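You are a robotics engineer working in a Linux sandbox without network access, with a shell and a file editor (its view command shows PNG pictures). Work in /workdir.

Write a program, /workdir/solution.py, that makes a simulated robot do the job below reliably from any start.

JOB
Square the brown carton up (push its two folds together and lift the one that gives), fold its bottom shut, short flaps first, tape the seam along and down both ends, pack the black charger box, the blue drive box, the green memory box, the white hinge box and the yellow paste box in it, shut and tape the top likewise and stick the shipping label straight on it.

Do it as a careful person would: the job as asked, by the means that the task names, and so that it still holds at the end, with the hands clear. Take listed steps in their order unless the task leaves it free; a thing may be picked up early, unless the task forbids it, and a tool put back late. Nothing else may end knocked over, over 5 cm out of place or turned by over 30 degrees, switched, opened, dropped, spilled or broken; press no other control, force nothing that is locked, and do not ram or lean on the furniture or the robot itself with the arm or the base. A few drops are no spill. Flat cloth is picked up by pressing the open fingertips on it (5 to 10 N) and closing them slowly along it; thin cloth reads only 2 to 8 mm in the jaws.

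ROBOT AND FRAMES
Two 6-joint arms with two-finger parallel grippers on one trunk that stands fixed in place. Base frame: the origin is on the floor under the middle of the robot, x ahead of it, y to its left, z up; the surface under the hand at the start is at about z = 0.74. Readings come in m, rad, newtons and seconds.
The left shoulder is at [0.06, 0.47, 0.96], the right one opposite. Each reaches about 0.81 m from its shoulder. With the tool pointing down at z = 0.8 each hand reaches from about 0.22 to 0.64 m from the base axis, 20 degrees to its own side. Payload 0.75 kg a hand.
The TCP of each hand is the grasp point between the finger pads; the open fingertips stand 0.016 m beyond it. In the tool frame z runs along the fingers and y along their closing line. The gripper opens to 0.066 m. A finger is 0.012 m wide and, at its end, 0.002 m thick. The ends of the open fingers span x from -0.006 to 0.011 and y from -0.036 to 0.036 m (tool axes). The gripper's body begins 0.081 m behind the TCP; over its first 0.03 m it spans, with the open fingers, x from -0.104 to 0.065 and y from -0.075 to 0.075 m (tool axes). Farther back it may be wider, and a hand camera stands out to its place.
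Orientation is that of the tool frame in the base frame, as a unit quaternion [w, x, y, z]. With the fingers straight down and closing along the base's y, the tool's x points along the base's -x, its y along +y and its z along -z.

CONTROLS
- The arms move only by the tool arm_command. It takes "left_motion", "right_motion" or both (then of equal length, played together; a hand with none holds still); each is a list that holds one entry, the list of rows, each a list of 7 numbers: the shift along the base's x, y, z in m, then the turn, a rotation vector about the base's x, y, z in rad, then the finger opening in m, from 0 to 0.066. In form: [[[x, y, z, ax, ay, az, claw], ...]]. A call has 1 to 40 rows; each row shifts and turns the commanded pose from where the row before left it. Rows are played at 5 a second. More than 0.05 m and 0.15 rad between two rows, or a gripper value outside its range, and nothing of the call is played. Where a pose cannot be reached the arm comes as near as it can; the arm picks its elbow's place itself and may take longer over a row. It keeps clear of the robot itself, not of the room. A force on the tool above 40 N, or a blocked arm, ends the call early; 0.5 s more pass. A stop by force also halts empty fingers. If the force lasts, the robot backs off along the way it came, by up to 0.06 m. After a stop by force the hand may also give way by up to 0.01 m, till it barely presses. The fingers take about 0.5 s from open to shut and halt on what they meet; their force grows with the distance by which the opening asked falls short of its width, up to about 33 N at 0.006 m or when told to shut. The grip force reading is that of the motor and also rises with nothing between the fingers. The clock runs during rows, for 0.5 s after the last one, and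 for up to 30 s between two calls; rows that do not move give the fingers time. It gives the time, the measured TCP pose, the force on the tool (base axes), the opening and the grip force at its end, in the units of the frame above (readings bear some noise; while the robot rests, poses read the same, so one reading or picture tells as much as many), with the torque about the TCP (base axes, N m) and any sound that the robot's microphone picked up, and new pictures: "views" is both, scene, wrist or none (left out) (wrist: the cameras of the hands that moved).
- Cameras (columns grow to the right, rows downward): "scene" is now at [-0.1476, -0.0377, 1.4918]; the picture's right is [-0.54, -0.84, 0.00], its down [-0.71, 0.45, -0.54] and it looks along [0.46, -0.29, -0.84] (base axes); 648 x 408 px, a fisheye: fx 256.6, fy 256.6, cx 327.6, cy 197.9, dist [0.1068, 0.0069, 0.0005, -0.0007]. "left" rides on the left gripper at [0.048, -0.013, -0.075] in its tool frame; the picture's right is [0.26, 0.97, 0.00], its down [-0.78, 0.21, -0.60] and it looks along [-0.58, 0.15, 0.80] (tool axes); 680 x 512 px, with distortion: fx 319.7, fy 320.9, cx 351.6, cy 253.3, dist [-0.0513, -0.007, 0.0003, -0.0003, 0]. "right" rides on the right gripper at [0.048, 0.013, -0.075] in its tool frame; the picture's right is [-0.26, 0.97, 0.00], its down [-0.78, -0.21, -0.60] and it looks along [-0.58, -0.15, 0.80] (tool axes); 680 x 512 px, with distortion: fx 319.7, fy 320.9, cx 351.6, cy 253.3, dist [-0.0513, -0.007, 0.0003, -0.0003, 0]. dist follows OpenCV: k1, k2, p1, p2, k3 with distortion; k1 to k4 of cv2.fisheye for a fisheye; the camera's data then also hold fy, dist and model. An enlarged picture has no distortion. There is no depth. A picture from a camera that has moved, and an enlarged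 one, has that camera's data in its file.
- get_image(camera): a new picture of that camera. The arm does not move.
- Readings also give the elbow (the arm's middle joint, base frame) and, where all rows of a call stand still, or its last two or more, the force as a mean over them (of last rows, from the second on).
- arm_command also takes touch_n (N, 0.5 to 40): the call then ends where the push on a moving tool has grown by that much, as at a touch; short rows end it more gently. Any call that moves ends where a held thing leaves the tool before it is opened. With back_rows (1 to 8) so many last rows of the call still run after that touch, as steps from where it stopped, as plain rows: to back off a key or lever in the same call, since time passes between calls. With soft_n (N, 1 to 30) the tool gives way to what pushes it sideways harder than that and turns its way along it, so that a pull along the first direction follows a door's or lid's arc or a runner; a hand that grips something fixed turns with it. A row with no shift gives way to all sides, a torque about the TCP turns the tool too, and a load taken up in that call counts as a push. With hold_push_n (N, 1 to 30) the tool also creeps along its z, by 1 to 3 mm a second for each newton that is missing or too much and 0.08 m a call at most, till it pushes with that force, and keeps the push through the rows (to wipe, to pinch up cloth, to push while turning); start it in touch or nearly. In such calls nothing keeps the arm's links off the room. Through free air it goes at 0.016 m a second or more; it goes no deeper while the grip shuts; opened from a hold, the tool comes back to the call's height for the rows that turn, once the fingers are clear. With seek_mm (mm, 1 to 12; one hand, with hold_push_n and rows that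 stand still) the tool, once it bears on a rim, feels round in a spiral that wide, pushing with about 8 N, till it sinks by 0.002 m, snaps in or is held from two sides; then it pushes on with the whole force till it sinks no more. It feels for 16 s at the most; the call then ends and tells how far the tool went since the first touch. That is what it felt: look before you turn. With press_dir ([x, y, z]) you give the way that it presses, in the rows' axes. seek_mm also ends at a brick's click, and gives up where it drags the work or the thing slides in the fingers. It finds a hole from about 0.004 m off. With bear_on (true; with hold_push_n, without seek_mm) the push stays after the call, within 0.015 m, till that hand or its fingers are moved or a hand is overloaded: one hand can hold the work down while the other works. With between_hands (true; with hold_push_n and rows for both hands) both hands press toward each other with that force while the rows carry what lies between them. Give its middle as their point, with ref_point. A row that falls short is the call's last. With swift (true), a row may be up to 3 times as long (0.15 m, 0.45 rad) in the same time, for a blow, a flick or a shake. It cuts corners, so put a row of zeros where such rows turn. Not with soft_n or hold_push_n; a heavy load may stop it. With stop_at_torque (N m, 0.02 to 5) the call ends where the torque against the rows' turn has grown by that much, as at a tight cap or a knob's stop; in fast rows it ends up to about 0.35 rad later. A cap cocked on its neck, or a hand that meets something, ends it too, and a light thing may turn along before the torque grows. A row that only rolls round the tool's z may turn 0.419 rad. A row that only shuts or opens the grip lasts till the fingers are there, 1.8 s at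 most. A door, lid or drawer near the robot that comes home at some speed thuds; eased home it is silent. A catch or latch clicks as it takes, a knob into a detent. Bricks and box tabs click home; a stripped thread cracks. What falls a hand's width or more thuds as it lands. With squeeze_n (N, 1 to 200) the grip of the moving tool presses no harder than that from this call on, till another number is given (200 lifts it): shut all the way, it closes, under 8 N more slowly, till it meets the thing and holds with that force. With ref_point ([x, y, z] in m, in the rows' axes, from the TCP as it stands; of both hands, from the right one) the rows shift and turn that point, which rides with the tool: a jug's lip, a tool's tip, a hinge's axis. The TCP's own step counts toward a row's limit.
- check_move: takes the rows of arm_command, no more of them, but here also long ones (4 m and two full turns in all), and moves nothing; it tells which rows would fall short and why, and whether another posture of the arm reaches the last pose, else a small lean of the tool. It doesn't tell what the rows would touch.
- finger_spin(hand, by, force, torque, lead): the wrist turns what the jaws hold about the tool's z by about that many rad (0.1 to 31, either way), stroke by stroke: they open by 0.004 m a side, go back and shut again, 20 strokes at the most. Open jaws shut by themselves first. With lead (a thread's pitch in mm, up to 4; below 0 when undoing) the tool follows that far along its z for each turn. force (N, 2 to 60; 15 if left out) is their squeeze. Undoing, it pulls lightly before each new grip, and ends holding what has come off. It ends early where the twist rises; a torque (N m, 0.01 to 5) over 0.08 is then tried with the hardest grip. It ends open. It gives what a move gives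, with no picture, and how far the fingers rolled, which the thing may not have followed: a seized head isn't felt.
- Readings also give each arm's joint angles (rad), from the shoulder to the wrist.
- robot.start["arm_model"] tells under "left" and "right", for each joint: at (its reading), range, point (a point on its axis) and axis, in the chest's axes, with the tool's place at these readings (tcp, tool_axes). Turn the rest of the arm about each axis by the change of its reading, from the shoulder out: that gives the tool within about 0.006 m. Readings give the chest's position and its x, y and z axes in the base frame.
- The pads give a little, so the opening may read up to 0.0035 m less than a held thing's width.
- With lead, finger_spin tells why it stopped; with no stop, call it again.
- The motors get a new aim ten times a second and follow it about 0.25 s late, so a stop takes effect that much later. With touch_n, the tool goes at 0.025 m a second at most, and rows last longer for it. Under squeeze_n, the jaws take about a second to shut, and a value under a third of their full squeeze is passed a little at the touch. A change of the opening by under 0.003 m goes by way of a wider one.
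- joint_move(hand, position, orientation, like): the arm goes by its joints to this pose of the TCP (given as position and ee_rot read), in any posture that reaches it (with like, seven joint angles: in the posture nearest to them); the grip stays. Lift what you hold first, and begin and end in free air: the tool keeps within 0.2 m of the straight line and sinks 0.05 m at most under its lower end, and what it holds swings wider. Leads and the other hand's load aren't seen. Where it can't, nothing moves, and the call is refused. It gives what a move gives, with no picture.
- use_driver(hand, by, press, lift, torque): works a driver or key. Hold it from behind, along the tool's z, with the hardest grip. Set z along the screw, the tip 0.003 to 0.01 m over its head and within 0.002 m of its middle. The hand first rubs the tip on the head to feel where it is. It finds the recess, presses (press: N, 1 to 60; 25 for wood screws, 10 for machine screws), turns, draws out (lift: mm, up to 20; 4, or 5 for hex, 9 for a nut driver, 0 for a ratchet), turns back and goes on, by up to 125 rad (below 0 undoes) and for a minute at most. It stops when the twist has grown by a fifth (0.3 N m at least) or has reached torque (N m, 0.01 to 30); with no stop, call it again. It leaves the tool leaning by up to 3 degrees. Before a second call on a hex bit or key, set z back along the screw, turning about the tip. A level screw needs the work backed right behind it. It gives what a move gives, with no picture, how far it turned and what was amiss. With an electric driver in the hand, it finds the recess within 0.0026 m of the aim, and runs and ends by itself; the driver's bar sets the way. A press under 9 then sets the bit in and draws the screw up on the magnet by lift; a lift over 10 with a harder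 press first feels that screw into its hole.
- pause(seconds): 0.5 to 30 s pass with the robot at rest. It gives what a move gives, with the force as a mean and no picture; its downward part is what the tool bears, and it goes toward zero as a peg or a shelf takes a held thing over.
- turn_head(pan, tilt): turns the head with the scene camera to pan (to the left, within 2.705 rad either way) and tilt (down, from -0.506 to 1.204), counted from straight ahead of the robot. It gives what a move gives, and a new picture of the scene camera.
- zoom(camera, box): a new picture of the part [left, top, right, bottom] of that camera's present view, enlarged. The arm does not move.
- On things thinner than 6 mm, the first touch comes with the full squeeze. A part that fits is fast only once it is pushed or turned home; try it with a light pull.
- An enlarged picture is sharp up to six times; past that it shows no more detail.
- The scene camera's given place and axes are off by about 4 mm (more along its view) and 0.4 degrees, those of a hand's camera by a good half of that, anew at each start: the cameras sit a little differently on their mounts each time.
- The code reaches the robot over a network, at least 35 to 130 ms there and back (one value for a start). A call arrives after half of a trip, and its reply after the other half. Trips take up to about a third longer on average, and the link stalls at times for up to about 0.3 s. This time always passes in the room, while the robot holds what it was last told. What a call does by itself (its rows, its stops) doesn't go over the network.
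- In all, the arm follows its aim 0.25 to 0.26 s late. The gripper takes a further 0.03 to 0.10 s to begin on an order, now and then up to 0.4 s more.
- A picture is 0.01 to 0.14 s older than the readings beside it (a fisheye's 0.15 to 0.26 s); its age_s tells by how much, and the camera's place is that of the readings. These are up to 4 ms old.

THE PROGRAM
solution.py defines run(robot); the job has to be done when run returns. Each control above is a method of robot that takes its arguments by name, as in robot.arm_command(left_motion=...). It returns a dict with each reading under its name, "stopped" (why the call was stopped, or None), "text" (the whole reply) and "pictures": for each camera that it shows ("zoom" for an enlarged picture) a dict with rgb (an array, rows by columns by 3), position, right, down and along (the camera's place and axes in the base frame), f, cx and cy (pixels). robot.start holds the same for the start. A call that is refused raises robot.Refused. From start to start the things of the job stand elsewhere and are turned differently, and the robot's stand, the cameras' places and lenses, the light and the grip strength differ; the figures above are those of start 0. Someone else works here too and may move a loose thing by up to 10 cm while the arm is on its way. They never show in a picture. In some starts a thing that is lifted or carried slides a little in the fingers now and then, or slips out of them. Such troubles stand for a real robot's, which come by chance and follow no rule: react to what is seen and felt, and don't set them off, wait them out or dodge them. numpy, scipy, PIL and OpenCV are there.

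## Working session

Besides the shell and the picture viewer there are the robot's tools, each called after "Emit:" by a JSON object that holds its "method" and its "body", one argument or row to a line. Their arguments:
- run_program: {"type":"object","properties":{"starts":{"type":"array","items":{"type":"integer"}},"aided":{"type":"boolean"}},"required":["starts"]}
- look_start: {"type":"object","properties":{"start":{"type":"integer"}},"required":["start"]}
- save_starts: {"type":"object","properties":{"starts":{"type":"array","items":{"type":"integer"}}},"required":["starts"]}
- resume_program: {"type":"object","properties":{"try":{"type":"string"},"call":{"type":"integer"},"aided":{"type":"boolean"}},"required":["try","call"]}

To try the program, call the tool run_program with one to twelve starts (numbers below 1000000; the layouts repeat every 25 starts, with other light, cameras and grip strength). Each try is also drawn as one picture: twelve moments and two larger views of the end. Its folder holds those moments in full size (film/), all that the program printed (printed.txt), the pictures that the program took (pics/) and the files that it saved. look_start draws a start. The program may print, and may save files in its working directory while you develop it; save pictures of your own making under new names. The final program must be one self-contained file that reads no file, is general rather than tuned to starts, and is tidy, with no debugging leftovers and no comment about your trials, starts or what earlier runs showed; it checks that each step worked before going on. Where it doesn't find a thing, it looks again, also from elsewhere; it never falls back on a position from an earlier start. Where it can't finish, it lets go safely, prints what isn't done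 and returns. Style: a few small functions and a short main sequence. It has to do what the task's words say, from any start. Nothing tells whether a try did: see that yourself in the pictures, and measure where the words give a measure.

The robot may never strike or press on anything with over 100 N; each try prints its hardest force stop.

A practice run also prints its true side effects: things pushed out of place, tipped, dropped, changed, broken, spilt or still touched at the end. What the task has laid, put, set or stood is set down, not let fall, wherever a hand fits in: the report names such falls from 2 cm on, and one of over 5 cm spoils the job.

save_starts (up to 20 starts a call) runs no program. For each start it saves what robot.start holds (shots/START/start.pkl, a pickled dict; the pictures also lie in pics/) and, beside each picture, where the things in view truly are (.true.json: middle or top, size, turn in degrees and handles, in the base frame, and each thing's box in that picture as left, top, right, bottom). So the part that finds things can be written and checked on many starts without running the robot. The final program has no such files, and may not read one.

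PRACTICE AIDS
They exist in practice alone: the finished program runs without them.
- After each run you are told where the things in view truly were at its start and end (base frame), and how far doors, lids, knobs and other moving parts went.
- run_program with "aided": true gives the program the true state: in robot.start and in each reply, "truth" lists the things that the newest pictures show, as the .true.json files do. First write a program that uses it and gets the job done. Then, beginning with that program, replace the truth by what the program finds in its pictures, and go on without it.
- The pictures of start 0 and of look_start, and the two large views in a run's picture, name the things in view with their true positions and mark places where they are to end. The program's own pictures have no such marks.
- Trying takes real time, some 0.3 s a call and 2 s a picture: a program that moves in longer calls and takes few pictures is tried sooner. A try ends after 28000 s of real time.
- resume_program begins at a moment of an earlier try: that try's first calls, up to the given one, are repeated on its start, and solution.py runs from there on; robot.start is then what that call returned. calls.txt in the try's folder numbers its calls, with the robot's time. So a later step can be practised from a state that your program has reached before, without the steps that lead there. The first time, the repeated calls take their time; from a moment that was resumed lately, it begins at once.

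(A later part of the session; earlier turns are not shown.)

```bash
cd /workdir && cat src/40_things.py src/50_finding.py
```

```text
# ---------------------------------------------------------------- the things of the job

CARD, FLAP = 0.0035, 0.091
LENGTH, BREADTH, DEPTH = 0.24, 0.18, 0.101
BODY = np.array([BREADTH / 2 + CARD, LENGTH / 2 + CARD, DEPTH / 2])
FLAT = 88
BOXES = {"blue drive box": (0.105, 0.052, 0.022), "green memory box": (0.095, 0.042, 0.019),
         "black charger box": (0.1, 0.055, 0.036), "white hinge box": (0.085, 0.05, 0.028),
         "yellow paste box": (0.11, 0.032, 0.022)}
# The label's half size, the feeder's with the label's free end, and where on the feeder the label lies.
LABEL, FEEDER, LABEL_SEAT = np.array([0.06, 0.0455, 0.0003]), np.array([0.071, 0.06, 0.0375]), np.array([-0.011, 0, 0.0375])
# The tape gun as it lies on its side, x from handle to roller: the middles and sizes of its parts.
ROLLER, ROLLER_RADIUS = np.array([0.141, -0.0495, 0.027]), 0.0128
ROLL, ROLL_RADIUS = np.array([0.039, 0.009, 0.027]), 0.054
HANDLE, HANDLE_HALF = np.array([-0.088, -0.016, 0.027]), np.array([0.065, 0.01, 0.016])
GUN_WEIGHT = 4.5
GUN_OUTLINE = np.vstack([ring(middle + side * 0.027 * Z, radius, count) for side in (-1, 1) for middle, radius, count in
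                         ((ROLL, ROLL_RADIUS, 12), (ROLLER, ROLLER_RADIUS, 6))]
                        + [lattice(HANDLE - HANDLE_HALF, HANDLE + HANDLE_HALF, (5, 2, 2))])


def new_box(name):
    half = np.array(BOXES[name]) / 2
    return Solid(pose((TABLE + half[2]) * Z), half, Look([(Solid(pose(), half), name.split()[0])], 0.01))


def new_feeder():
    parts = [(Solid(pose(LABEL_SEAT), LABEL), "white"), (Solid(pose([0.016, 0, -0.001]), [0.054, 0.059, 0.036]), "black")]
    return Solid(pose((TABLE + FEEDER[2]) * Z), FEEDER, Look(parts, 0.014))


@dataclasses.dataclass
class Carton:
    """The carton: the frame under its middle (y along it, to the left), how often it has been tumbled, how high its upper
    flaps stand, by how many degrees its end walls lean to the right while it lies, and whether its inside counts as room."""

    frame: np.ndarray
    tumbles: int = 0
    flaps: float = FLAP
    lean: float = 0.0
    short_flaps_in: bool = False
    hollow: bool = False

    def but(self, **changes):
        return dataclasses.replace(self, **changes)

    @property
    def middle(self):
        """The level frame at its middle; the first tumble brings the bottom up, the third the top."""
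        return shifted(self.frame, (BODY[0], BODY[2] + FLAP, BODY[0], BODY[2] + CARD)[self.tumbles] * Z)

    @property
    def body(self):
        """The frame at its middle, with z toward its bottom."""
        return self.middle @ pose(0 * Z, turn((self.tumbles - 1) * np.pi / 2 * Y))

    @property
    def lid(self):
        """The level frame between the hinges of the upper long flaps."""
        return shifted(self.middle, BODY[2] * Z)

    @property
    def ends(self):
        """How far the bottom flaps and the top flaps stand out."""
        return ((FLAP, FLAP), (self.flaps, FLAP), (CARD, FLAP), (CARD, self.flaps))[self.tumbles]

    @property
    def sway(self):
        """How far the leaning end walls take the upper wall from its place, in the body's frame."""
        return BREADTH * (heading(-self.lean * DEG) - X)

    @property
    def solid(self):
        bottom, top = self.ends
        return Solid(self.body @ pose((self.sway + (bottom - top) * Z) / 2), BODY + (self.sway * [1, -1, 1] + (bottom + top) * Z) / 2)

    @property
    def corners(self):
        return self.solid.corners

    @property
    def hinges(self):
        """The middles of the four folds between its walls, in the body's frame."""
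        return np.array([[-BREADTH / 2, side * LENGTH / 2, 0] + upper * (BREADTH * X + self.sway)
                         for upper, side in ((0, 1), (0, -1), (1, -1), (1, 1))])

    @property
    def skin(self):
        """Points all over its walls and standing flaps, in the body's frame."""
        rim = np.linspace(self.hinges, np.roll(self.hinges, -1, 0), 8).reshape(-1, 1, 3)
        return (rim + np.linspace(-BODY[2] - self.ends[1], BODY[2] + self.ends[0], 8)[:, None] * Z).reshape(-1, 3)

    @property
    def look(self):
        """Walls and flaps; flaps that stand ajar only hide."""
        parts = []
        for short, begin, end in zip((0, 1, 0, 1), self.hinges, np.roll(self.hinges, -1, 0)):
            wall = inverse(self.frame) @ self.body @ level(*(begin + end) / 2, bearing(end - begin) - np.pi / 2)
            width, depth = np.linalg.norm(end - begin) / 2, DEPTH / 2 - short * CARD
            parts.append((Solid(wall @ pose(CARD / 2 * X), [CARD / 2, width + CARD / 2, depth]), "brown"))
            for way, out in zip((1, -1), self.ends):
                out = CARD if short and self.short_flaps_in and way == 2 - self.tumbles else out
                fold = np.arccos((out - CARD) / (FLAP - CARD))
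                flap = wall @ pose(way * depth * Z, turn(-way * fold * Y)) @ pose([CARD / 2, 0, way * FLAP / 2])
                parts.append((Solid(flap, [CARD / 2, width - 0.004, FLAP / 2]), None if CARD < out < FLAP else "brown"))
        return Look(parts, 0.022)

    def distance(self, points):
        if self.hollow:
            local = place(inverse(self.lid), points)
            sideways = (np.abs(local[..., :2]) - BODY[:2] + CARD).max(-1)
            return np.hypot(sideways, np.maximum(local[..., 2] - FLAP + 0.025, 0))
        return self.solid.distance(points)


class Gun:
    """The tape gun where it lies."""

    look = Look([(Disc(ROLL + 0.024 * Z, 0.0355), "red"), (Disc(ROLL + 0.024 * Z, ROLL_RADIUS), "orange"),
                 (Disc(ROLLER + 0.027 * Z, 0.0122), "black"), (Solid(pose(HANDLE), HANDLE_HALF - 0.001), "red")], 0.013)
    frame = pose(TABLE * Z)

    @property
    def corners(self):
        return place(self.frame, GUN_OUTLINE)

    def distance(self, points):
        local = place(inverse(self.frame), points)
        rounds = [np.maximum(np.linalg.norm((local - middle)[..., :2], axis=-1) - radius, local[..., 2] - 0.06)
                  for middle, radius in ((ROLL, ROLL_RADIUS), (ROLLER - [0.015, -0.008, 0], 0.03))]
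        return np.min(rounds + [Solid(pose(HANDLE), HANDLE_HALF).distance(local)], axis=0)


class Clutter:
    """Whatever else stands on the table, from a map of its heights on every sixth point of the table's grid."""

    def __init__(self, heights):
        self.cell = 6 * GRAIN
        free = heights[..., None] <= np.arange(50) * self.cell
        self.room = (ndimage.distance_transform_edt(free) - 0.5).astype(np.float32) * self.cell

    def distance(self, points):
        cells = np.moveaxis((points - TABLE_GRID[0, 0]) / self.cell, -1, 0)
        return ndimage.map_coordinates(self.room, cells, order=1, mode="nearest")


# ---------------------------------------------------------------- finding things

def spots_round(middle, reach):
    """Points on a fine grid in a level disc."""
    spots = lattice(middle - [reach, reach, 0], middle + [reach, reach, 0], [int(reach / 0.0035)] * 2 + [1])
    return spots[np.linalg.norm(spots - middle, axis=1) < reach]


def sure(seen):
    return seen.share > 0.3 and seen.score > 0.04


def bare_table(view):
    """Where the panorama shows wood or card, shiny patches included, and where it shows something else."""
    brown = tinted(view.tones, *TINTS["brown"]) > 0.5
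    smooth = np.linalg.norm(np.gradient(view.tones, axis=(0, 1)), axis=(0, 3)) < 0.04
    patches, count = ndimage.label(smooth)
    wood = brown | smooth & (ndimage.mean(brown, patches, np.arange(count + 1)) > 0.6)[patches]
    other = ndimage.binary_opening(~wood & np.isfinite(view.tones[..., 0]), np.ones((7, 7)))
    other = ndimage.binary_fill_holes(np.pad(other, ((0, 1), (0, 0)), constant_values=True))[:-1]
    return wood & ~other, other


def stands_free(view, box, frame):
    """How much bare table shows round a box."""
    rim = place(frame, lattice(-box.half - [0.012, 0.012, 0], box.half + [0.012, 0.012, 0], (12, 8, 1)))
    bare = tinted(tones_of(view, rim[~Solid(frame, box.half + 0.004).hides(view.eye, rim)]), *TINTS["brown"])
    return np.nansum(bare) / (np.isfinite(bare).sum() + 1)


def scan_for(rig, view, name, thing, tint, mark, middle, reach, yaw):
    """Find a thing in the panorama, at those spots round a middle that have its colour at a mark."""
    spots, wood = spots_round(np.r_[middle[:2], thing.frame[2, 3]], reach), bare_table(view)[0]
    near = lambda found, size: view.sample(spots[None] + mark, cv2.blur(np.float32(found), (int(size / GRAIN),) * 2))[0]
    likely = (near(tinted(view.tones, *TINTS[tint]) > 0.5, 0.06) > 0.08) & (near(wood, 0.12) > 0.15)
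    worth = lambda seen: seen.score * (stands_free(view, thing, seen.frame) ** 2 if name in BOXES else 1)
    best = max(thing.look.search([view], spots[likely], (-yaw, yaw), 10 if name in BOXES else 4) if likely.any() else [], key=worth, default=None)
    note("scan", name, best and best.score, best and best.share)
    thing.frame, rig.world[name] = best.frame if best else shifted(thing.frame, middle * [1, 1, 0]), thing
    return bool(best) and sure(best)


def map_clutter(rig, view):
    """Note the table's edges, the wall on its right, and all on it that is neither bare wood nor a thing of the job.

    What hides the table to its far end is a board that leans back; all else is low."""
    wood, other, grid = (part[::6, ::6] for part in (*bare_table(view), TABLE_GRID))
    right = np.argmax(wood[:45].mean(0) > 0.25)
    front = np.argmax(wood[:, right:90].mean(1) > 0.15)
    other[:front + 2], other[:, :right + 4] = False, False
    behind = np.logical_and.accumulate(~wood[::-1])[::-1]
    rig.zone = np.array([grid[front, right, :2], [0.75, 0.6]])
    rig.world["clutter"] = Clutter(np.maximum(0.035 * other, 6 * GRAIN * np.tan(62 * DEG) * np.cumsum(behind & other, 0)))
    rig.world["wall"] = Solid(pose([0.5, grid[0, right, 1] - 0.61, 1]), [1, 0.5, 1])


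def scan(rig):
    """Find the flat carton, and round it all else that the job needs."""
    view, carton = rig.panorama(), Carton(pose(TABLE * Z), lean=FLAT)
    doubtful = [] if scan_for(rig, view, "carton", carton, "brown", 0 * Z, np.array([0.41, -0.15, 0]), 0.24, 0.7) else ["carton"]
    middle = carton.frame[:3, 3]
    wanted = [("label feeder", new_feeder(), "white", LABEL_SEAT, middle + 0.2 * Y, 0.35, 1.1),
              ("tape gun", Gun(), "red", ROLL + 0.024 * Z, middle - 0.4 * Y, 0.25, 0.9)]
    wanted += [(name, new_box(name), name.split()[0], BOXES[name][2] / 2 * Z, middle, 0.47, np.pi / 2)
               for name in sorted(BOXES, key=lambda name: name.startswith(("black", "white")))]
    for name, thing, *hints in wanted:
        doubtful += [] if scan_for(rig, view, name, thing, *hints) else [name]
        view.hide(thing.corners)
    map_clutter(rig, view)
    for name in doubtful:
        locate(rig, name)


def screened(rig, view, thing):
    """A picture with those things of the job blanked out that stand nearer to its camera than this one."""
    distance = lambda thing: np.linalg.norm((thing.corners.mean(0) - view.eye)[:2])
    for name in ("carton", "label feeder", "tape gun", *BOXES):
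        other = rig.world.get(name, thing)
        if distance(other) < distance(thing) and view.shows(other.corners, -900).all():
            view.hide(other.corners)
    return view


def plan_lookout(rig, arm, point, swings):
    """The hand's camera looks at a point from a way off."""
    def run(swing, tilt, distance):
        toward = heading(bearing(point - arm.shoulder) + swing * DEG)
        axes = slanted(tilt, toward, np.cross(Z, toward))
        return [pose(point - axes @ place(arm.seat, [0, -0.15 * distance, distance]), axes)]

    return rig.plan(arm, run, OPEN, swing=swings, tilt=(-10, 10, -25, 25), distance=(0.26, 0.32, 0.38))


def outlooks(rig, thing, hands):
    """More and more pictures of a thing: of these hands, of the head and other hands, and then from elsewhere."""
    middle, corners = thing.corners.mean(0), thing.corners
    views = [screened(rig, rig.look(arm), thing) for arm in hands if arm.faces(middle)]
    if views:
        yield views
    views += [screened(rig, rig.look(arm), thing) for arm in rig.arms if arm not in hands and arm.faces(middle)]
    views += [screened(rig, rig.survey(np.vstack([corners, block(middle, [0.14, 0.14, 0])])), thing)]
    yield views
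    for swings, arm in itertools.product(((0, 25, -25), (60, 45), (-60, -45)), rig.arms):
        plan = plan_lookout(rig, arm, middle, swings)
        if sound([plan]) and not len(arm.carried) and not arm.push.any():
            before = arm.plan, arm.opening
            rig.enter(plan)
            views.append(screened(rig, rig.look(arm), thing))
            rig.travel(arm, *before)
            yield views


def locate(rig, name, hands=()):
    """Look for a thing where it was and round about; note where it is, and give the change of its frame."""
    thing = rig.world[name]
    look, yaw, swing = thing.look, bearing(thing.frame[:3, 0]), np.pi / 2 if name in BOXES else 0.6
    for views in outlooks(rig, thing, hands):
        best = look.settle(views, thing.frame)
        if best.share < 0.45:
            found = look.search(views, spots_round(thing.frame[:3, 3], 0.13), (yaw - swing, yaw + swing))
            best = max(best, *found, key=lambda seen: seen.score)
        witness(rig, name, best, views)
        if sure(best):
            change, thing.frame = best.frame @ inverse(thing.frame), best.frame
            return change
    raise Failed(f"the {name} is not to be seen")


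def approach(rig, name, plans, close=True):
    """Bring the hands to a thing and look at it again, with their own cameras first if close; fit the plans to where it is."""
    corners = rig.world[name].corners
    rig.enter(*plans)
    change = locate(rig, name, [plan.arm for plan in plans] * close)
    if np.linalg.norm(place(change, corners) - corners, axis=1).max() > 0.015:
        raise Failed(f"the {name} is no longer where it was")
    return [displaced(plan, change) for plan in plans]


def find_lean(rig, carton):
    """Note how the lying carton's end walls lean, and where it is."""
    views = [screened(rig, rig.survey(np.vstack([carton.but(lean=lean).corners for lean in (-30, FLAT)])), carton)]

    def sight(lean, upper_wall, spread):
        leaning = carton.but(lean=lean)
        frame = upper_wall @ pose(-leaning.sway[1] * Y)
        return leaning.look.fit(views, frame, [0.004, spread, 0, 0, 0, 2 * spread]), leaning

    best, found = max((sight(lean, carton.frame @ pose(carton.but(lean=lean).sway[1] * Y), 0.016) for lean in (*range(-20, 81, 10), FLAT)),
                      key=lambda pair: pair[0].score)
    best, found = max((sight(lean, best.frame @ pose(found.sway[1] * Y), 0.004) for lean in found.lean + np.arange(-12, 13, 1.5)
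                       if lean <= FLAT), key=lambda pair: pair[0].score)
    carton.frame, carton.lean = best.frame, found.lean
    witness(rig, "carton", best, views)


def find_hold(rig):
    """Note how the gun sits in the hand: it can turn between the pads, and hardly shift."""
    arm = rig.right
    gun, pads = arm.pose @ inverse(GUN_HOLD), pose(GUN_HOLD[:3, 3])
    views = [rig.survey(block(place(gun, ROLL), 0.11))]
    views[0].blind = rig.left.shades()
    turns = gun @ pads @ pose(0 * Z, turn(np.outer(np.arange(-35, 9) * DEG, Y))) @ inverse(pads)
    rough = turns[Gun.look.score(views, gun, turns, 0.005).argmax()]
    best = Gun.look.fit(views, rough, [0.0015, 0.001, 0.002, 2.5 * DEG, 2 * DEG, 2.5 * DEG], 0.002, pads)
    witness(rig, "held gun", best, views)
    if sure(best):
        take_hold(arm, inverse(best.frame) @ arm.pose)
```

```bash
cd /workdir && cat src/60_carton.py src/90_main.py
```

```text
# ---------------------------------------------------------------- squaring, tumbling and folding the carton

def slanted(tilt, toward, closing):
    """Tool axes that point down, and by so many degrees toward a level direction."""
    return aim(np.sin(tilt * DEG) * toward - np.cos(tilt * DEG) * Z, closing)


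def at_left_fold(flat, tilt, swing, roll, along, out=0.0, up=0.0012):
    axes = turn(swing * DEG * Z) @ slanted(tilt, -Y, roll * Y)
    return flat @ fingertips([along, LENGTH / 2 + out, up], axes, roll * 0.002)


def at_right_fold(flat, tilt, swing, roll, along, angle=2, out=0.0, up=0.0):
    """The pose with one finger on the right fold, the wall under it raised to an angle."""
    wall, normal = turn(-angle * DEG * X) @ -Y, turn(-angle * DEG * X) @ Z
    inset = np.interp(angle, [30, 90], [0, 1]) * (CARD * normal + np.interp(angle, [90, 135], [0.004, 0.009]) * wall)
    point = [along, -LENGTH / 2, 0.0027 + up] + (BREADTH + out) * wall - inset
    return flat @ fingertips(point, turn(swing * DEG * Z) @ slanted(tilt, Y, roll * Y), -roll * 0.015)


def spots_near(frame, spread, counts):
    """Level frames within a spread of shifts along x and y and of turns, the nearest first."""
    steps = lattice(np.negative(spread), spread, counts)
    return [shifted(frame, [x, y, 0]) @ level(0, 0, 0, angle) for x, y, angle in
            steps[np.argsort(np.linalg.norm(steps * [1, 1, 0.2], axis=1), kind="stable")]]


def plan_flat_slide(rig, flat):
    """Both hands bear on the flat carton and take it along to a new frame."""
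    carton = rig.world["carton"]
    frames = nudged(carton.frame, np.linspace(np.zeros(6), gap(carton.frame, flat), 4))
    yield rig.sweep(place(frames[2:] @ inverse(carton.frame) @ carton.body, carton.skin))
    for arm, across in zip(rig.arms, (0.04, -0.23)):
        def run(tilt, end):
            poses = frames @ fingertips([0, across, 0.011], level(0, 0, 0, end)[:3, :3] @ slanted(tilt, X, Y))
            return ([shifted(poses[0], 0.06 * Z), poses[0]] + [Aim(target, None, -6 * Z) for target in poses]
                    + [Aim(poses[-1], None, 0 * Z), shifted(poses[-1], 0.08 * Z)])

        yield rig.plan(arm, run, 0.04, touch=("table", "carton"), tilt=(0, 15, -15), end=(0, np.pi, -arm.side * np.pi / 2))


def plan_squaring(rig, flat, slide, alongs):
    """Both hands bear on the folds, so far along each; the standing tube is slid to the right to have room to lean."""
    slid = flat @ pose(-slide * Y)

    def left_run(**grasp):
        return [at_left_fold(flat, **grasp, out=out, up=up) for out, up in ((0.02, 0.09), (0.01, 0.012), (0, 0.002), (-slide, 0.002))]

    def right_run(**grasp):
        return ([at_right_fold(flat, **grasp, out=0.007, up=up) for up in (0.09, 0)]
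                + [at_right_fold(frame, **grasp, angle=angle) for frame, angle in ((flat, 2), (flat, 45), (flat, 80), (slid, 80), (slid, 135))])

    yield rig.sweep([place(tube.body, tube.skin) for tube in (Carton(slid), Carton(slid, lean=-47))])
    common = dict(touch=("table", "carton"), roll=(1, -1), swing=(0, 12, -12, 24, -24))
    yield rig.plan(rig.left, left_run, 0.004, tilt=(36, 42, 30), along=alongs[:1], **common)
    yield rig.plan(rig.right, right_run, 0.03, tilt=(22, 17), along=alongs[1:], **common)


def choose_squaring(rig):
    """Where the flat carton is to lie, how far the tube slides, and where along the folds the hands bear."""
    flat, slides = rig.world["carton"].frame, (0, 0.04, 0.08)
    alongs = [(0, 0), (0, -0.018), (-0.018, 0), (0, 0.018), (-0.018, -0.035), (-0.035, -0.018), (-0.035, 0), (0, 0.035), (0, -0.035)]
    options = itertools.chain(itertools.product([flat], slides, alongs),
                              itertools.product(spots_near(flat, (0.05, 0.04, 16 * DEG), (5, 3, 5))[1:], slides, alongs[:3]))

    def plans_for(option):
        yield from plan_squaring(rig, *option)
        yield from plan_tumble(rig, Carton(option[0] @ pose(-option[1] * Y)))
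        if option[0] is not flat:
            yield from plan_flat_slide(rig, option[0])

    return make_room(rig, list(options), plans_for)


def feel_surface(rig, poses):
    """Touch what lies under each hand at these poses; tell how much higher than reckoned it is."""
    rig.move({arm: [shifted(low, 0.012 * Z)] for arm, low in poses.items()}, rest=0)
    rig.move({arm: [shifted(low, -0.011 * Z)] for arm, low in poses.items()}, speed=0.03, rest=3)
    return [arm.pose[2, 3] - low[2, 3] for arm, low in poses.items()]


def drag(rig, plans):
    """Play runs in which the fingertips come down on a thing and take it along."""
    lifts = feel_surface(rig, {plan.arm: plan.run[1].pose for plan in plans})
    rig.play([displaced(plan, pose(lift * Z)) for plan, lift in zip(plans, lifts)], np.s_[2:], speed=0.07, spin=0.3)


def raise_fold(rig, flat, slide, left, right):
    """Push the two folds together, lift the right one till the walls stand, and slide the tube to the right."""
    lifts = feel_surface(rig, {rig.left: at_left_fold(flat, **left, out=0.01, up=0),
                               rig.right: at_right_fold(flat, **right, out=0.007, up=-0.009)})

    def stage(angle, slid=0.0):
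        frame, wall = flat @ pose(-slid * Y), turn(-angle * DEG * X) @ -Y
        push = -np.interp(angle, [15, 40], [16, 12]) * wall + 4 * min(angle / 52, 1) * np.cross(wall, X)
        push[0] = push[1] * (left["along"] - right["along"]) / (LENGTH - BREADTH * wall[1])
        counter = -push * [1, 1, 0] * np.interp(angle, [50, 80], [1, 0.3]) - 3 * (slid > 0) * Y
        return (Aim(at_left_fold(shifted(frame, lifts[0] * Z), **left), None, flat[:3, :3] @ counter),
                Aim(at_right_fold(shifted(frame, lifts[1] * Z), **right, angle=angle), None, flat[:3, :3] @ push))

    rig.move({arm: [shifted(arm.goal, (aim.pose - arm.goal)[2, 3] * Z), aim.pose, aim] for arm, aim in zip(rig.arms, stage(2))},
             speed=0.03, rest=2)
    rig.move(dict(zip(rig.arms, zip(*[stage(angle) for angle in range(5, 81, 5)], stage(80, slide)))), speed=0.07, rest=2)
    rig.move({rig.left: [Aim(at_left_fold(flat, **left, out=out - slide, up=up), None, 0 * Z)
                         for out, up in ((0.005, 0.004), (0.03, 0.12), (0.16, 0.22))]})


def set_creases(rig, flat, grasp, seconds):
    """Fold the tube well past square and hold it there, so that it springs back to square."""
    def stage(angle, force, out=0.0):
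        push = force * (np.interp(angle, [90, 125], [0.35, 0]) * Y - Z)
        return Aim(at_right_fold(flat, **grasp, angle=angle, out=out), None, flat[:3, :3] @ push)

    rig.move({rig.right: [stage(angle, 11) for angle in range(85, 136, 5)]}, speed=0.1)
    rig.call("pause", seconds=seconds)
    rig.move({rig.right: [stage(angle, 4) for angle in range(130, 89, -5)] + [stage(84, 0), stage(78, 0, 0.035)]}, speed=0.12)


def square_up(rig, carton):
    flat, slide, alongs = choose_squaring(rig)
    if flat is not carton.frame:
        drag(rig, approach(rig, "carton", list(plan_flat_slide(rig, flat))[1:], close=False))
        carton.frame = flat
    plans = approach(rig, "carton", list(plan_squaring(rig, carton.frame, slide, alongs))[1:], close=False)
    raise_fold(rig, carton.frame, slide, *(plan.choice for plan in plans))
    carton.frame, carton.lean = carton.frame @ pose(-slide * Y), 0
    set_creases(rig, carton.frame, plans[1].choice, 16)
    park(rig, *rig.arms)
    find_lean(rig, carton)
    if abs(carton.lean) > 8:
        raise Failed("the carton does not stand square")


def plan_clasp(rig, carton, spot, quarters):
    """Both hands' runs that clasp the carton by its end walls and bring it to a spot, with a quarter turn or none.

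    The left hand's open fingers turn it; the right hand's shut fingers are its pivot."""
    begin, end = carton.middle, Carton(spot, carton.tumbles + quarters).middle
    above = [shifted(frame, quarters * (TABLE + 0.215 - frame[2, 3]) * Z) for frame in (begin, end)]
    # Each stage: where the carton's middle is, how far it has turned, the squeeze, and how far off the fingers are.
    stages = ([(shifted(begin, 0.04 * Z), 0, 0, 0.045), (begin, 0, 0, 0.02), (begin, 0, 1, 0), (begin, 0, 7, 0)]
              + [(nudged(above[0], gap(*above) * share), share, 7, 0) for share in np.linspace(0, 1, 7)]
              + [(shifted(end, quarters * 0.02 * Z), 1, 7, 0), (end, 1, 7, 0), (end, 1, 0, 0), (end, 1, 0, 0.025),
                 (shifted(end, 0.04 * Z), 1, 0, 0.04)])
    grasp = (0.02 * Z, 0 * Z, 0.02 * Z, -0.015 * X)[carton.tumbles]
    spins = [turn((share if quarters else 1) * np.pi / 2 * Y) for _, share, _, _ in stages]

    def clasp(side, axes):
        return [Aim(frame @ fingertips(spin @ grasp + side * (BODY[1] + off) * Y, axes(spin)), None, -side * force * frame[:3, 1])
                for (frame, _, force, off), spin in zip(stages, spins)]

    def pivot(lean, round_):
        return clasp(-1, lambda spin: turn(round_ * DEG * Y) @ slanted(90 - lean, Y, -X))

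    def turner(lean):
        return clasp(1, lambda spin: spin @ aim(X * np.sin(lean * DEG) - Y * np.cos(lean * DEG), Z))

    skin = place(inverse(carton.middle) @ carton.body, carton.skin)
    yield rig.sweep([place(frame @ pose(0 * Z, spin if quarters else np.eye(3)), skin) for (frame, *_), spin in zip(stages[5:-3], spins[5:])])
    plan = None
    for arm, run, opening, choices in ((rig.right, pivot, 0.0, dict(lean=(35, 43, 25), round_=(-45, -20, -70, 0))),
                                       (rig.left, turner, 0.06, dict(lean=(25, 33, 15, 42, 5, -10)))):
        with rig.supposing({"carton": None}):
            plan = rig.plan(arm, run, opening, beside=plan, **choices)
        yield plan


def plan_tumble(rig, carton):
    return itertools.islice(plan_clasp(rig, carton, carton.frame, 1), 1, None)


def move_carton(rig, carton, quarters, spots, plans_there):
    """Take the carton, with a quarter turn or none, to the first of some spots at which the next work can be done."""
    def plans_for(spot):
        yield from plan_clasp(rig, carton, spot, quarters)
        yield from plans_there(rig, Carton(spot, carton.tumbles + quarters))

    spot = make_room(rig, [spot for spot in spots if inside_zone(rig, place(spot, block(0, BODY))).min() > -0.02], plans_for)
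    plans = approach(rig, "carton", list(plan_clasp(rig, carton, spot, quarters))[1:], close=False)
    for part, speed in ((np.s_[1:2], 0.15), (np.s_[2:4], 0.04), (np.s_[4:-4], 0.06 + 0.08 * quarters),
                        (np.s_[-4:-2], 0.04), (np.s_[-2:], 0.1)):
        rig.play(plans, part, speed=speed)
    rig.world["carton"] = Carton(spot, carton.tumbles + quarters)
    park(rig, *rig.arms)
    locate(rig, "carton")


def on_flap(hinge, outward, angle, reach, off=0.0):
    """A point on the outer face of a flap that is folded by an angle, and that face's normal."""
    along = Z * np.cos(angle * DEG) - outward * np.sin(angle * DEG)
    normal = outward * np.cos(angle * DEG) + Z * np.sin(angle * DEG)
    return hinge + reach * along + (CARD + off) * normal, normal


def plan_pair(rig, carton, run, opening, **choices):
    """Plans for both hands on the carton's flaps, the right one first."""
    plan = parked(rig.left)
    for arm in rig.arms[::-1]:
        with rig.supposing({"carton": carton}):
            plan = rig.plan(arm, lambda **choice: run(arm, **choice), opening, touch=("carton",), beside=plan, **choices)
        yield plan


def plan_short_flaps(rig, carton):
    """The open jaws straddle the end walls, and fold the short flaps so far in that they spring back to level."""
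    lid = carton.lid

    def run(arm, tilt, lean, roll):
        outward = arm.side * Y
        axes = slanted(tilt, -outward, roll * outward) @ turn(lean * DEG * Y)

        def at(fold, force, off=0.0):
            point, normal = on_flap(outward * LENGTH / 2 - CARD * Z, outward, fold, 0.05, off + 0.002 * (fold < 60))
            return Aim(lid @ fingertips(point, axes, -roll * OPEN / 2), None, -force * lid[:3, :3] @ normal)

        return ([shifted(at(0, 0, 0.04).pose, 0.03 * Z), at(0, 0, 0.012)]
                + [at(fold, np.interp(fold, [0, 30, 150], [0, 2, 6.5])) for fold in np.linspace(0, 149, 11)]
                + [at(fold, force) for fold, force in ((125, 3), (105, 1), (85, 0))] + [at(85, 0).pose @ pose(-0.15 * Z)])

    return plan_pair(rig, carton.but(flaps=-0.09), run, OPEN, tilt=(24, 28), lean=(0, 12, -12), roll=(1, -1))


def fold_short_flaps(rig, carton):
    plans = approach(rig, "carton", list(plan_short_flaps(rig, carton)), close=False)
    rig.play(plans, np.s_[1:2])
    rig.play(plans, np.s_[2:-4], speed=0.05)
    rig.call("pause", seconds=20)
    snap(rig, "short", block(carton.lid[:3, 3], [0.14, 0.16, 0.1]))
    rig.play(plans, np.s_[-4:], speed=0.08)
    park(rig, *rig.arms)
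    carton.short_flaps_in = True
    locate(rig, "carton")


def plan_long_flaps(rig, carton):
    """Both long flaps are folded down at once, the left hand on the far one."""
    lid = carton.lid

    def run(arm, tilt, swing):
        outward = arm.side * X
        toward = heading(swing * DEG - (np.pi / 2 + 0.35 if arm is rig.left else 0))
        axes = slanted(tilt, toward, np.cross(Z, toward))

        def at(fold, force, off=0.0):
            point, normal = on_flap(outward * BREADTH / 2 + 0.075 * Y, outward, fold, 0.068, off + 0.003)
            return Aim(lid @ fingertips(point, axes), None, -force * lid[:3, :3] @ normal)

        return ([shifted(at(0, 0, 0.025).pose, 0.04 * Z), at(0, 0, 0.012)]
                + [at(fold, fold / 13) for fold in range(0, 91, 15)] + [at(70, 2), at(50, 0), at(45, 0, 0.01).pose @ pose(-0.07 * Z)])

    return plan_pair(rig, carton.but(flaps=0.0), run, 0.0, tilt=(42, 35, 52, 62), swing=(0, 20, -20, 40))


def fold_long_flaps(rig, carton):
    """They spring back half way."""
    plans = list(plan_long_flaps(rig, carton))
    rig.enter(*plans)
    rig.play(plans, np.s_[1:2])
    rig.play(plans, np.s_[2:-3], speed=0.05)
    rig.call("pause", seconds=8)
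    snap(rig, "long", block(carton.lid[:3, 3], [0.14, 0.16, 0.1]))
    rig.play(plans, np.s_[-3:], speed=0.08)
    carton.flaps = 0.06
    park(rig, *rig.arms)
    locate(rig, "carton")


# ---------------------------------------------------------------- the job

def work_spots():
    """Where the right arm can take the tape gun along the seam: the carton lies about on a circle round its shoulder."""
    return spots_near(level(0.4, -0.22, TABLE, 33 * DEG), (0.08, 0.12, 12 * DEG), (9, 9, 3))


def turn_bottom_up(rig, carton):
    move_carton(rig, carton, 1, work_spots(), plan_closing)


def lay_down(rig, carton):
    move_carton(rig, carton, 1, spots_near(level(0.4, -0.22, TABLE, 10 * DEG), (0.08, 0.12, 10 * DEG), (9, 9, 3)), plan_tumble)


def stand_up(rig, carton):
    spots = spots_near(level(0.4, -0.26, TABLE, 0), (0.1, 0.14, 0), (11, 13, 1))
    move_carton(rig, carton, 1, sorted(spots, key=lambda spot: reach(rig.right, spot[:3, 3])), plan_packing)


def slide_to_work(rig, carton):
    move_carton(rig, carton, 0, work_spots(), plan_closing)


def back_off(rig):
    """Stop pressing, draw the empty hands back and up, and park them."""
    for arm in rig.arms:
        if not len(arm.carried):
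            rig.sync(arm)
            if np.abs(arm.plan - PARKED).max() > 0.2:
                rig.grip(arm, min(OPEN, max(arm.width, arm.opening) + 0.012))
                rig.move({arm: [shifted(arm.goal @ pose(-0.03 * Z), 0.03 * Z)]}, speed=0.08)
                park(rig, arm)


def persist(rig, step, *arguments, tries=3):
    """Do a step, and after trouble back off and try it again."""
    for left in reversed(range(tries)):
        try:
            return step(rig, *arguments)
        except Failed as trouble:
            note("TROUBLE", trouble)
            if not left:
                raise
            back_off(rig)


def steps():
    """The job's steps in order: what each does, how, and how often it is tried."""
    def shutting(side):
        return [(f"fold the {side} short flaps", fold_short_flaps, 2), (f"fold the {side} long flaps", fold_long_flaps, 2),
                (f"tape the {side}", tape_seam, 1)]

    return [("square the carton up", square_up, 3), ("turn it bottom up", turn_bottom_up, 2), *shutting("bottom"),
            ("lay it down", lay_down, 2), ("stand it up", stand_up, 2),
            *((f"pack the {name}", functools.partial(pack_box, name=name), 4) for name in BOXES),
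            ("slide it out", slide_to_work, 2), *shutting("top"), ("stick the label on", stick_label, 1), ("rub it on", rub_label, 2)]
```

```bash
cd /workdir && cat src/65_pack.py
```

```text
# ---------------------------------------------------------------- moving and packing the boxes

# The gripper fits between the long flaps only if it leans toward its small camera.
LEAN = 20
FLOOR = TABLE + 2 * CARD
STACK = {"black charger box": 0.0, "white hinge box": 0.036, "yellow paste box": 0.064}
ENDS = {"blue drive box": -1, "green memory box": 1}


def box_grasp(box, tilt):
    """The tool's pose in a box's frame, with the fingers on its long sides."""
    return fingertips([0.005, 0, max(0.005, 2 * box.half[2] - 0.026) - box.half[2]], slanted(tilt, X, Y))


def jaws_for(box):
    return min(OPEN, 2 * box.half[1] + 0.02)


def reach(arm, points):
    return np.linalg.norm((points - arm.shoulder)[..., :2], axis=-1)


def inside_zone(rig, points):
    """How far points lie within the stretch of table that the job's things took up at first."""
    return np.minimum(points[..., :2] - rig.zone[0], rig.zone[1] - points[..., :2]).min(-1)


def free_places(rig, box, wanted, count=8):
    """Some free places on the table for a box's middle, well apart and the nearest first, of those that are wanted."""
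    places = lattice([0.2, -0.6, box.half[2] + TABLE], [0.7, 0.5, 0], (34, 74, 1))
    places = places[wanted(places) & (inside_zone(rig, places) > 0.03)]
    places = places[rig.room(places, ["table"]) > box.half[1] + 0.03]
    places, found = places[np.argsort(np.linalg.norm(places - box.middle, axis=1))], []
    while len(places) and len(found) < count:
        found.append(places[0])
        places = places[np.linalg.norm(places - places[0], axis=1) > 0.04]
    return found


def slides_free(rig, box, goal):
    """Whether a box keeps off all else as it slides straight to a goal."""
    rim = lattice(-box.half * [1, 1, 0], box.half * [1, 1, 0], (5, 3, 1))
    room = rig.room(place(nudged(box.frame, np.linspace(np.zeros(6), gap(box.frame, goal), 16)), rim), ["table"]).min(1)
    return room[-1] > 0.012 and room.min() > min(0.012, room[0] - 0.002)


def plan_drag(rig, arm, box, spot):
    """Two fingertips bear on the box's top and take it along; the hand leans as far as its reach needs."""
    near_end = np.sign((arm.shoulder - box.middle) @ box.frame[:3, 0]) * box.frame[:3, 0]

    def run(extra, swing, inset):
        toward = heading(bearing((box.middle + spot) / 2 - arm.shoulder) + swing * DEG)
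        begin, end = (fingertips(point, slanted(np.interp(reach(arm, point), [0.55, 0.66, 0.77], [0, 28, 58]) + extra,
                                                toward, np.cross(Z, toward)))
                      for point in np.array([box.middle, spot]) + inset * near_end + box.half[2] * Z)
        return [shifted(begin, 0.05 * Z), begin, Aim(begin, None, -5 * Z), Aim(end, None, -5 * Z), Aim(end, None, 0 * Z),
                shifted(end, 0.05 * Z)]

    return rig.plan(arm, run, 2 * box.half[1] - 0.016, extra=(5, -2, 15, 28),
                    swing=(0, 18, -18, 36, -36, 60, -60, 90, -90), inset=(0, 0.01, 0.025))


def plan_pick(rig, arm, box, tilts):
    def run(tilt, end):
        grasp = box.frame @ level(0, 0, 0, end) @ box_grasp(box, tilt)
        return [shifted(grasp, 0.075 * Z), grasp, shifted(grasp, 0.075 * Z)]

    return rig.plan(arm, run, jaws_for(box), touch=("table",), tilt=tilts, end=(0, np.pi))


def plan_inside(rig, arm, carton, opening, poses):
    """A run inside the open carton, given for a hand that points away from the robot, or the same turned about."""
    def run(way):
        return [carton.frame @ level(0, 0, 0, way) @ target for target in poses(np.cos(way))]

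    with rig.supposing({"carton": carton.but(hollow=True)}):
        return rig.plan(arm, run, opening, touch=("table", "carton"), way=(0, np.pi))


def plan_stow(rig, arm, carton, name, box):
    def poses(sign):
        low = pose([0.011, 0.02 * sign * ENDS.get(name, 0), FLOOR - TABLE + STACK.get(name, 0) + box.half[2]]) @ box_grasp(box, LEAN)
        high = shifted(low, [0.003, -low[1, 3] / 2, 0.245 - low[2, 3]])
        return [high, shifted(low, [0, 0, 0.02]), low, high]

    return plan_inside(rig, arm, carton, jaws_for(box), poses)


def drags(rig, box, wanted):
    """Steps (plans, the box afterward) that drag a box to a wanted place."""
    for spot, arm in itertools.product(free_places(rig, box, wanted), rig.arms):
        moved = Solid(pose(spot, box.frame[:3, :3]), box.half, box.look)
        if max(reach(arm, spot), reach(arm, box.middle)) < 0.8 and slides_free(rig, box, moved.frame):
            plan = plan_drag(rig, arm, box, spot)
            if sound([plan]):
                yield [plan], moved


def carries(rig, box, wanted, facing):
    """Steps that carry a box to a wanted place, and leave it pointing at a shoulder or half way between both."""
    for arm in rig.arms:
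        for tilt in (LEAN, 40) * bool(reach(arm, box.middle) < 0.73):
            take = plan_pick(rig, arm, box, (tilt,))
            for spot in free_places(rig, box, lambda places: wanted(places) & (reach(arm, places) < 0.68)) * sound([take]):
                for origin in (facing.shoulder, (facing.shoulder + arm.shoulder) / 2, arm.shoulder):
                    moved = Solid(level(*spot, bearing(spot - origin)), box.half, box.look)
                    if rig.room(moved.corners, ["table"]).min() > 0.012:
                        put = plan_pick(rig, arm, moved, (tilt,))
                        if sound([put]):
                            yield [take, put], moved


def move_aside(rig, name, points):
    """Take a box out of the way of these points."""
    box = rig.world[name]
    low = spatial.cKDTree(points[points[:, 2] < TABLE + 2 * box.half[2] + 0.02, :2])

    def first_step():
        with rig.supposing({name: None}):
            for margin, farthest in ((box.half[0] + 0.015, 0.66), (box.half[1] + 0.015, 0.74)):
                wanted = lambda places: ((low.query(places[:, :2])[0] > margin)
                                         & (np.minimum(*(reach(arm, places) for arm in rig.arms)) < farthest))
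                for step in itertools.chain(drags(rig, box, wanted), *(carries(rig, box, wanted, arm) for arm in rig.arms[::-1])):
                    if step[1].distance(points).min() > 0.01:
                        return step

    step = first_step()
    note("aside", name, step and step[1].middle)
    if step:
        take_step(rig, name, *step)


def make_room(rig, options, plans_for):
    """The first option with room for its plans; if there is none, the boxes are taken out of the way of one."""
    boxes = [name for name in BOXES if name in rig.world]
    score, option = best_option(options, plans_for, 60 if boxes else 300)
    if score < 0.2 and boxes:
        with rig.supposing(dict.fromkeys(boxes)):
            hope, wish = best_option(options, plans_for, 300)
            points = np.vstack([plan.points for plan in plans_for(wish)]) if hope > score + 0.05 else None
        if points is not None:
            for name in boxes * 2:
                if rig.world[name].distance(points).min() < 0.007:
                    move_aside(rig, name, points)
            score, option = best_option([wish] + options, plans_for)
    note("room", score)
    if option is None:
        raise Failed("the arms have no room to work")
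    return option


def next_step(rig, carton, name):
    """The first step of the shortest way to get a box into the carton, and how many steps that has."""
    box = rig.world[name]
    with rig.supposing({name: None}):
        stows = [plan for plan in (plan_stow(rig, arm, carton, name, box) for arm in rig.arms[::-1]) if sound([plan])]

        def last_steps(box):
            for stow in stows:
                if reach(stow.arm, box.middle) < 0.67:
                    take = plan_pick(rig, stow.arm, box, (LEAN,))
                    if sound([take]):
                        yield [take, stow], None

        def within(arm, distance):
            return lambda places: (reach(arm, places) < distance) & (carton.distance(places) > 0.08)

        def last_but_one(box):
            for stow in stows:
                for step in itertools.chain(drags(rig, box, within(stow.arm, 0.6)), drags(rig, box, within(stow.arm, 0.555)),
                                            carries(rig, box, within(stow.arm, 0.62), stow.arm)):
                    if any(last_steps(step[1])):
                        yield step

        def steps_nearer(box):
            for distance, arm in itertools.product((0.55, 0.58, 0.61, 0.64, 0.67, 0.7), rig.arms[::-1] * bool(stows)):
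                if distance < min(reach(each, box.middle) for each in rig.arms) - 0.015:
                    yield from drags(rig, box, within(arm, distance))

        for count, steps in enumerate((last_steps, last_but_one, steps_nearer), 1):
            for step in steps(box):
                return step, count
    return None, 10


def pick(rig, name, plan):
    arm, box = plan.arm, rig.world[name]
    rig.play([plan], np.s_[1:2], speed=0.08, rest=2)
    rig.grip(arm, 2 * box.half[1] - 0.008)
    if abs(arm.width - 2 * box.half[1] + 0.002) > 0.0045:
        raise Failed(f"the {name} is not between the fingers")
    arm.carry(place(inverse(arm.goal), box.corners), 1.0)
    del rig.world[name]
    rig.play([plan], np.s_[2:], speed=0.1)
    return box


def set_down(rig, box, plan):
    rig.enter(plan)
    if len(plan.run) > 3:
        rig.play([plan], np.s_[1:-2], speed=0.1, rest=0)
    rig.play([plan], np.s_[-2:-1], speed=0.05, rest=2)
    plan.arm.carry()
    rig.grip(plan.arm, min(OPEN, 2 * box.half[1] + 0.011))
    rig.play([plan], np.s_[-1:], speed=0.12)


def take_step(rig, name, plans, moved):
    (first,) = approach(rig, name, plans[:1])
    if len(plans) == 1:
        drag(rig, [first])
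    else:
        set_down(rig, pick(rig, name, first), plans[1])
    if moved:
        rig.world[name] = moved
        locate(rig, name, [first.arm])
    elif name in ENDS:
        push_to_end(rig, first.arm, rig.world["carton"], name)
    park(rig, first.arm)


def pack_box(rig, carton, name):
    locate(rig, "carton")
    locate(rig, name)
    for _ in range(6):
        step, count = next_step(rig, carton, name)
        if step is None:
            break
        take_step(rig, name, *step)
        if count == 1:
            return
    raise Failed(f"the {name} cannot be got hold of")


def plan_push(rig, arm, carton, name):
    """One finger pushes a box on to its end wall, out of the way of the short flap."""
    def poses(sign):
        def at(along, up, roll=0):
            side = sign * ENDS[name]
            return fingertips([0.016, side * along, FLOOR - TABLE + up], turn(side * roll * DEG * X) @ slanted(LEAN, X, Y))

        last = LENGTH / 2 - BOXES[name][1] - OPEN / 2 - 0.003
        return [at(-0.01, 0.22), at(-0.02, 0.035), at(-0.02, 0.005), at(0, 0.005), at(last, 0.005, 9), at(0, 0.01), at(0, 0.22)]

    return plan_inside(rig, arm, carton, 0.0, poses)


def push_to_end(rig, arm, carton, name):
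    plan = plan_push(rig, arm, carton, name)
    rig.enter(plan)
    rig.play([plan], np.s_[1:2], speed=0.12, rest=0)
    rig.move({arm: [plan.run[2], plan.run[3]._replace(opening=0.02), plan.run[4]._replace(opening=OPEN)]}, speed=0.035, rest=3)
    rig.play([plan], np.s_[5:], speed=0.12)


def plan_packing(rig, carton):
    """The right hand can work all over the open carton's floor, and the carton can be slid on afterward."""
    for name in ENDS:
        yield plan_stow(rig, rig.right, carton, name, new_box(name))
    with rig.supposing(dict.fromkeys(BOXES)):
        plans = list(plan_clasp(rig, carton, carton.frame, 0))
    yield from plans
```

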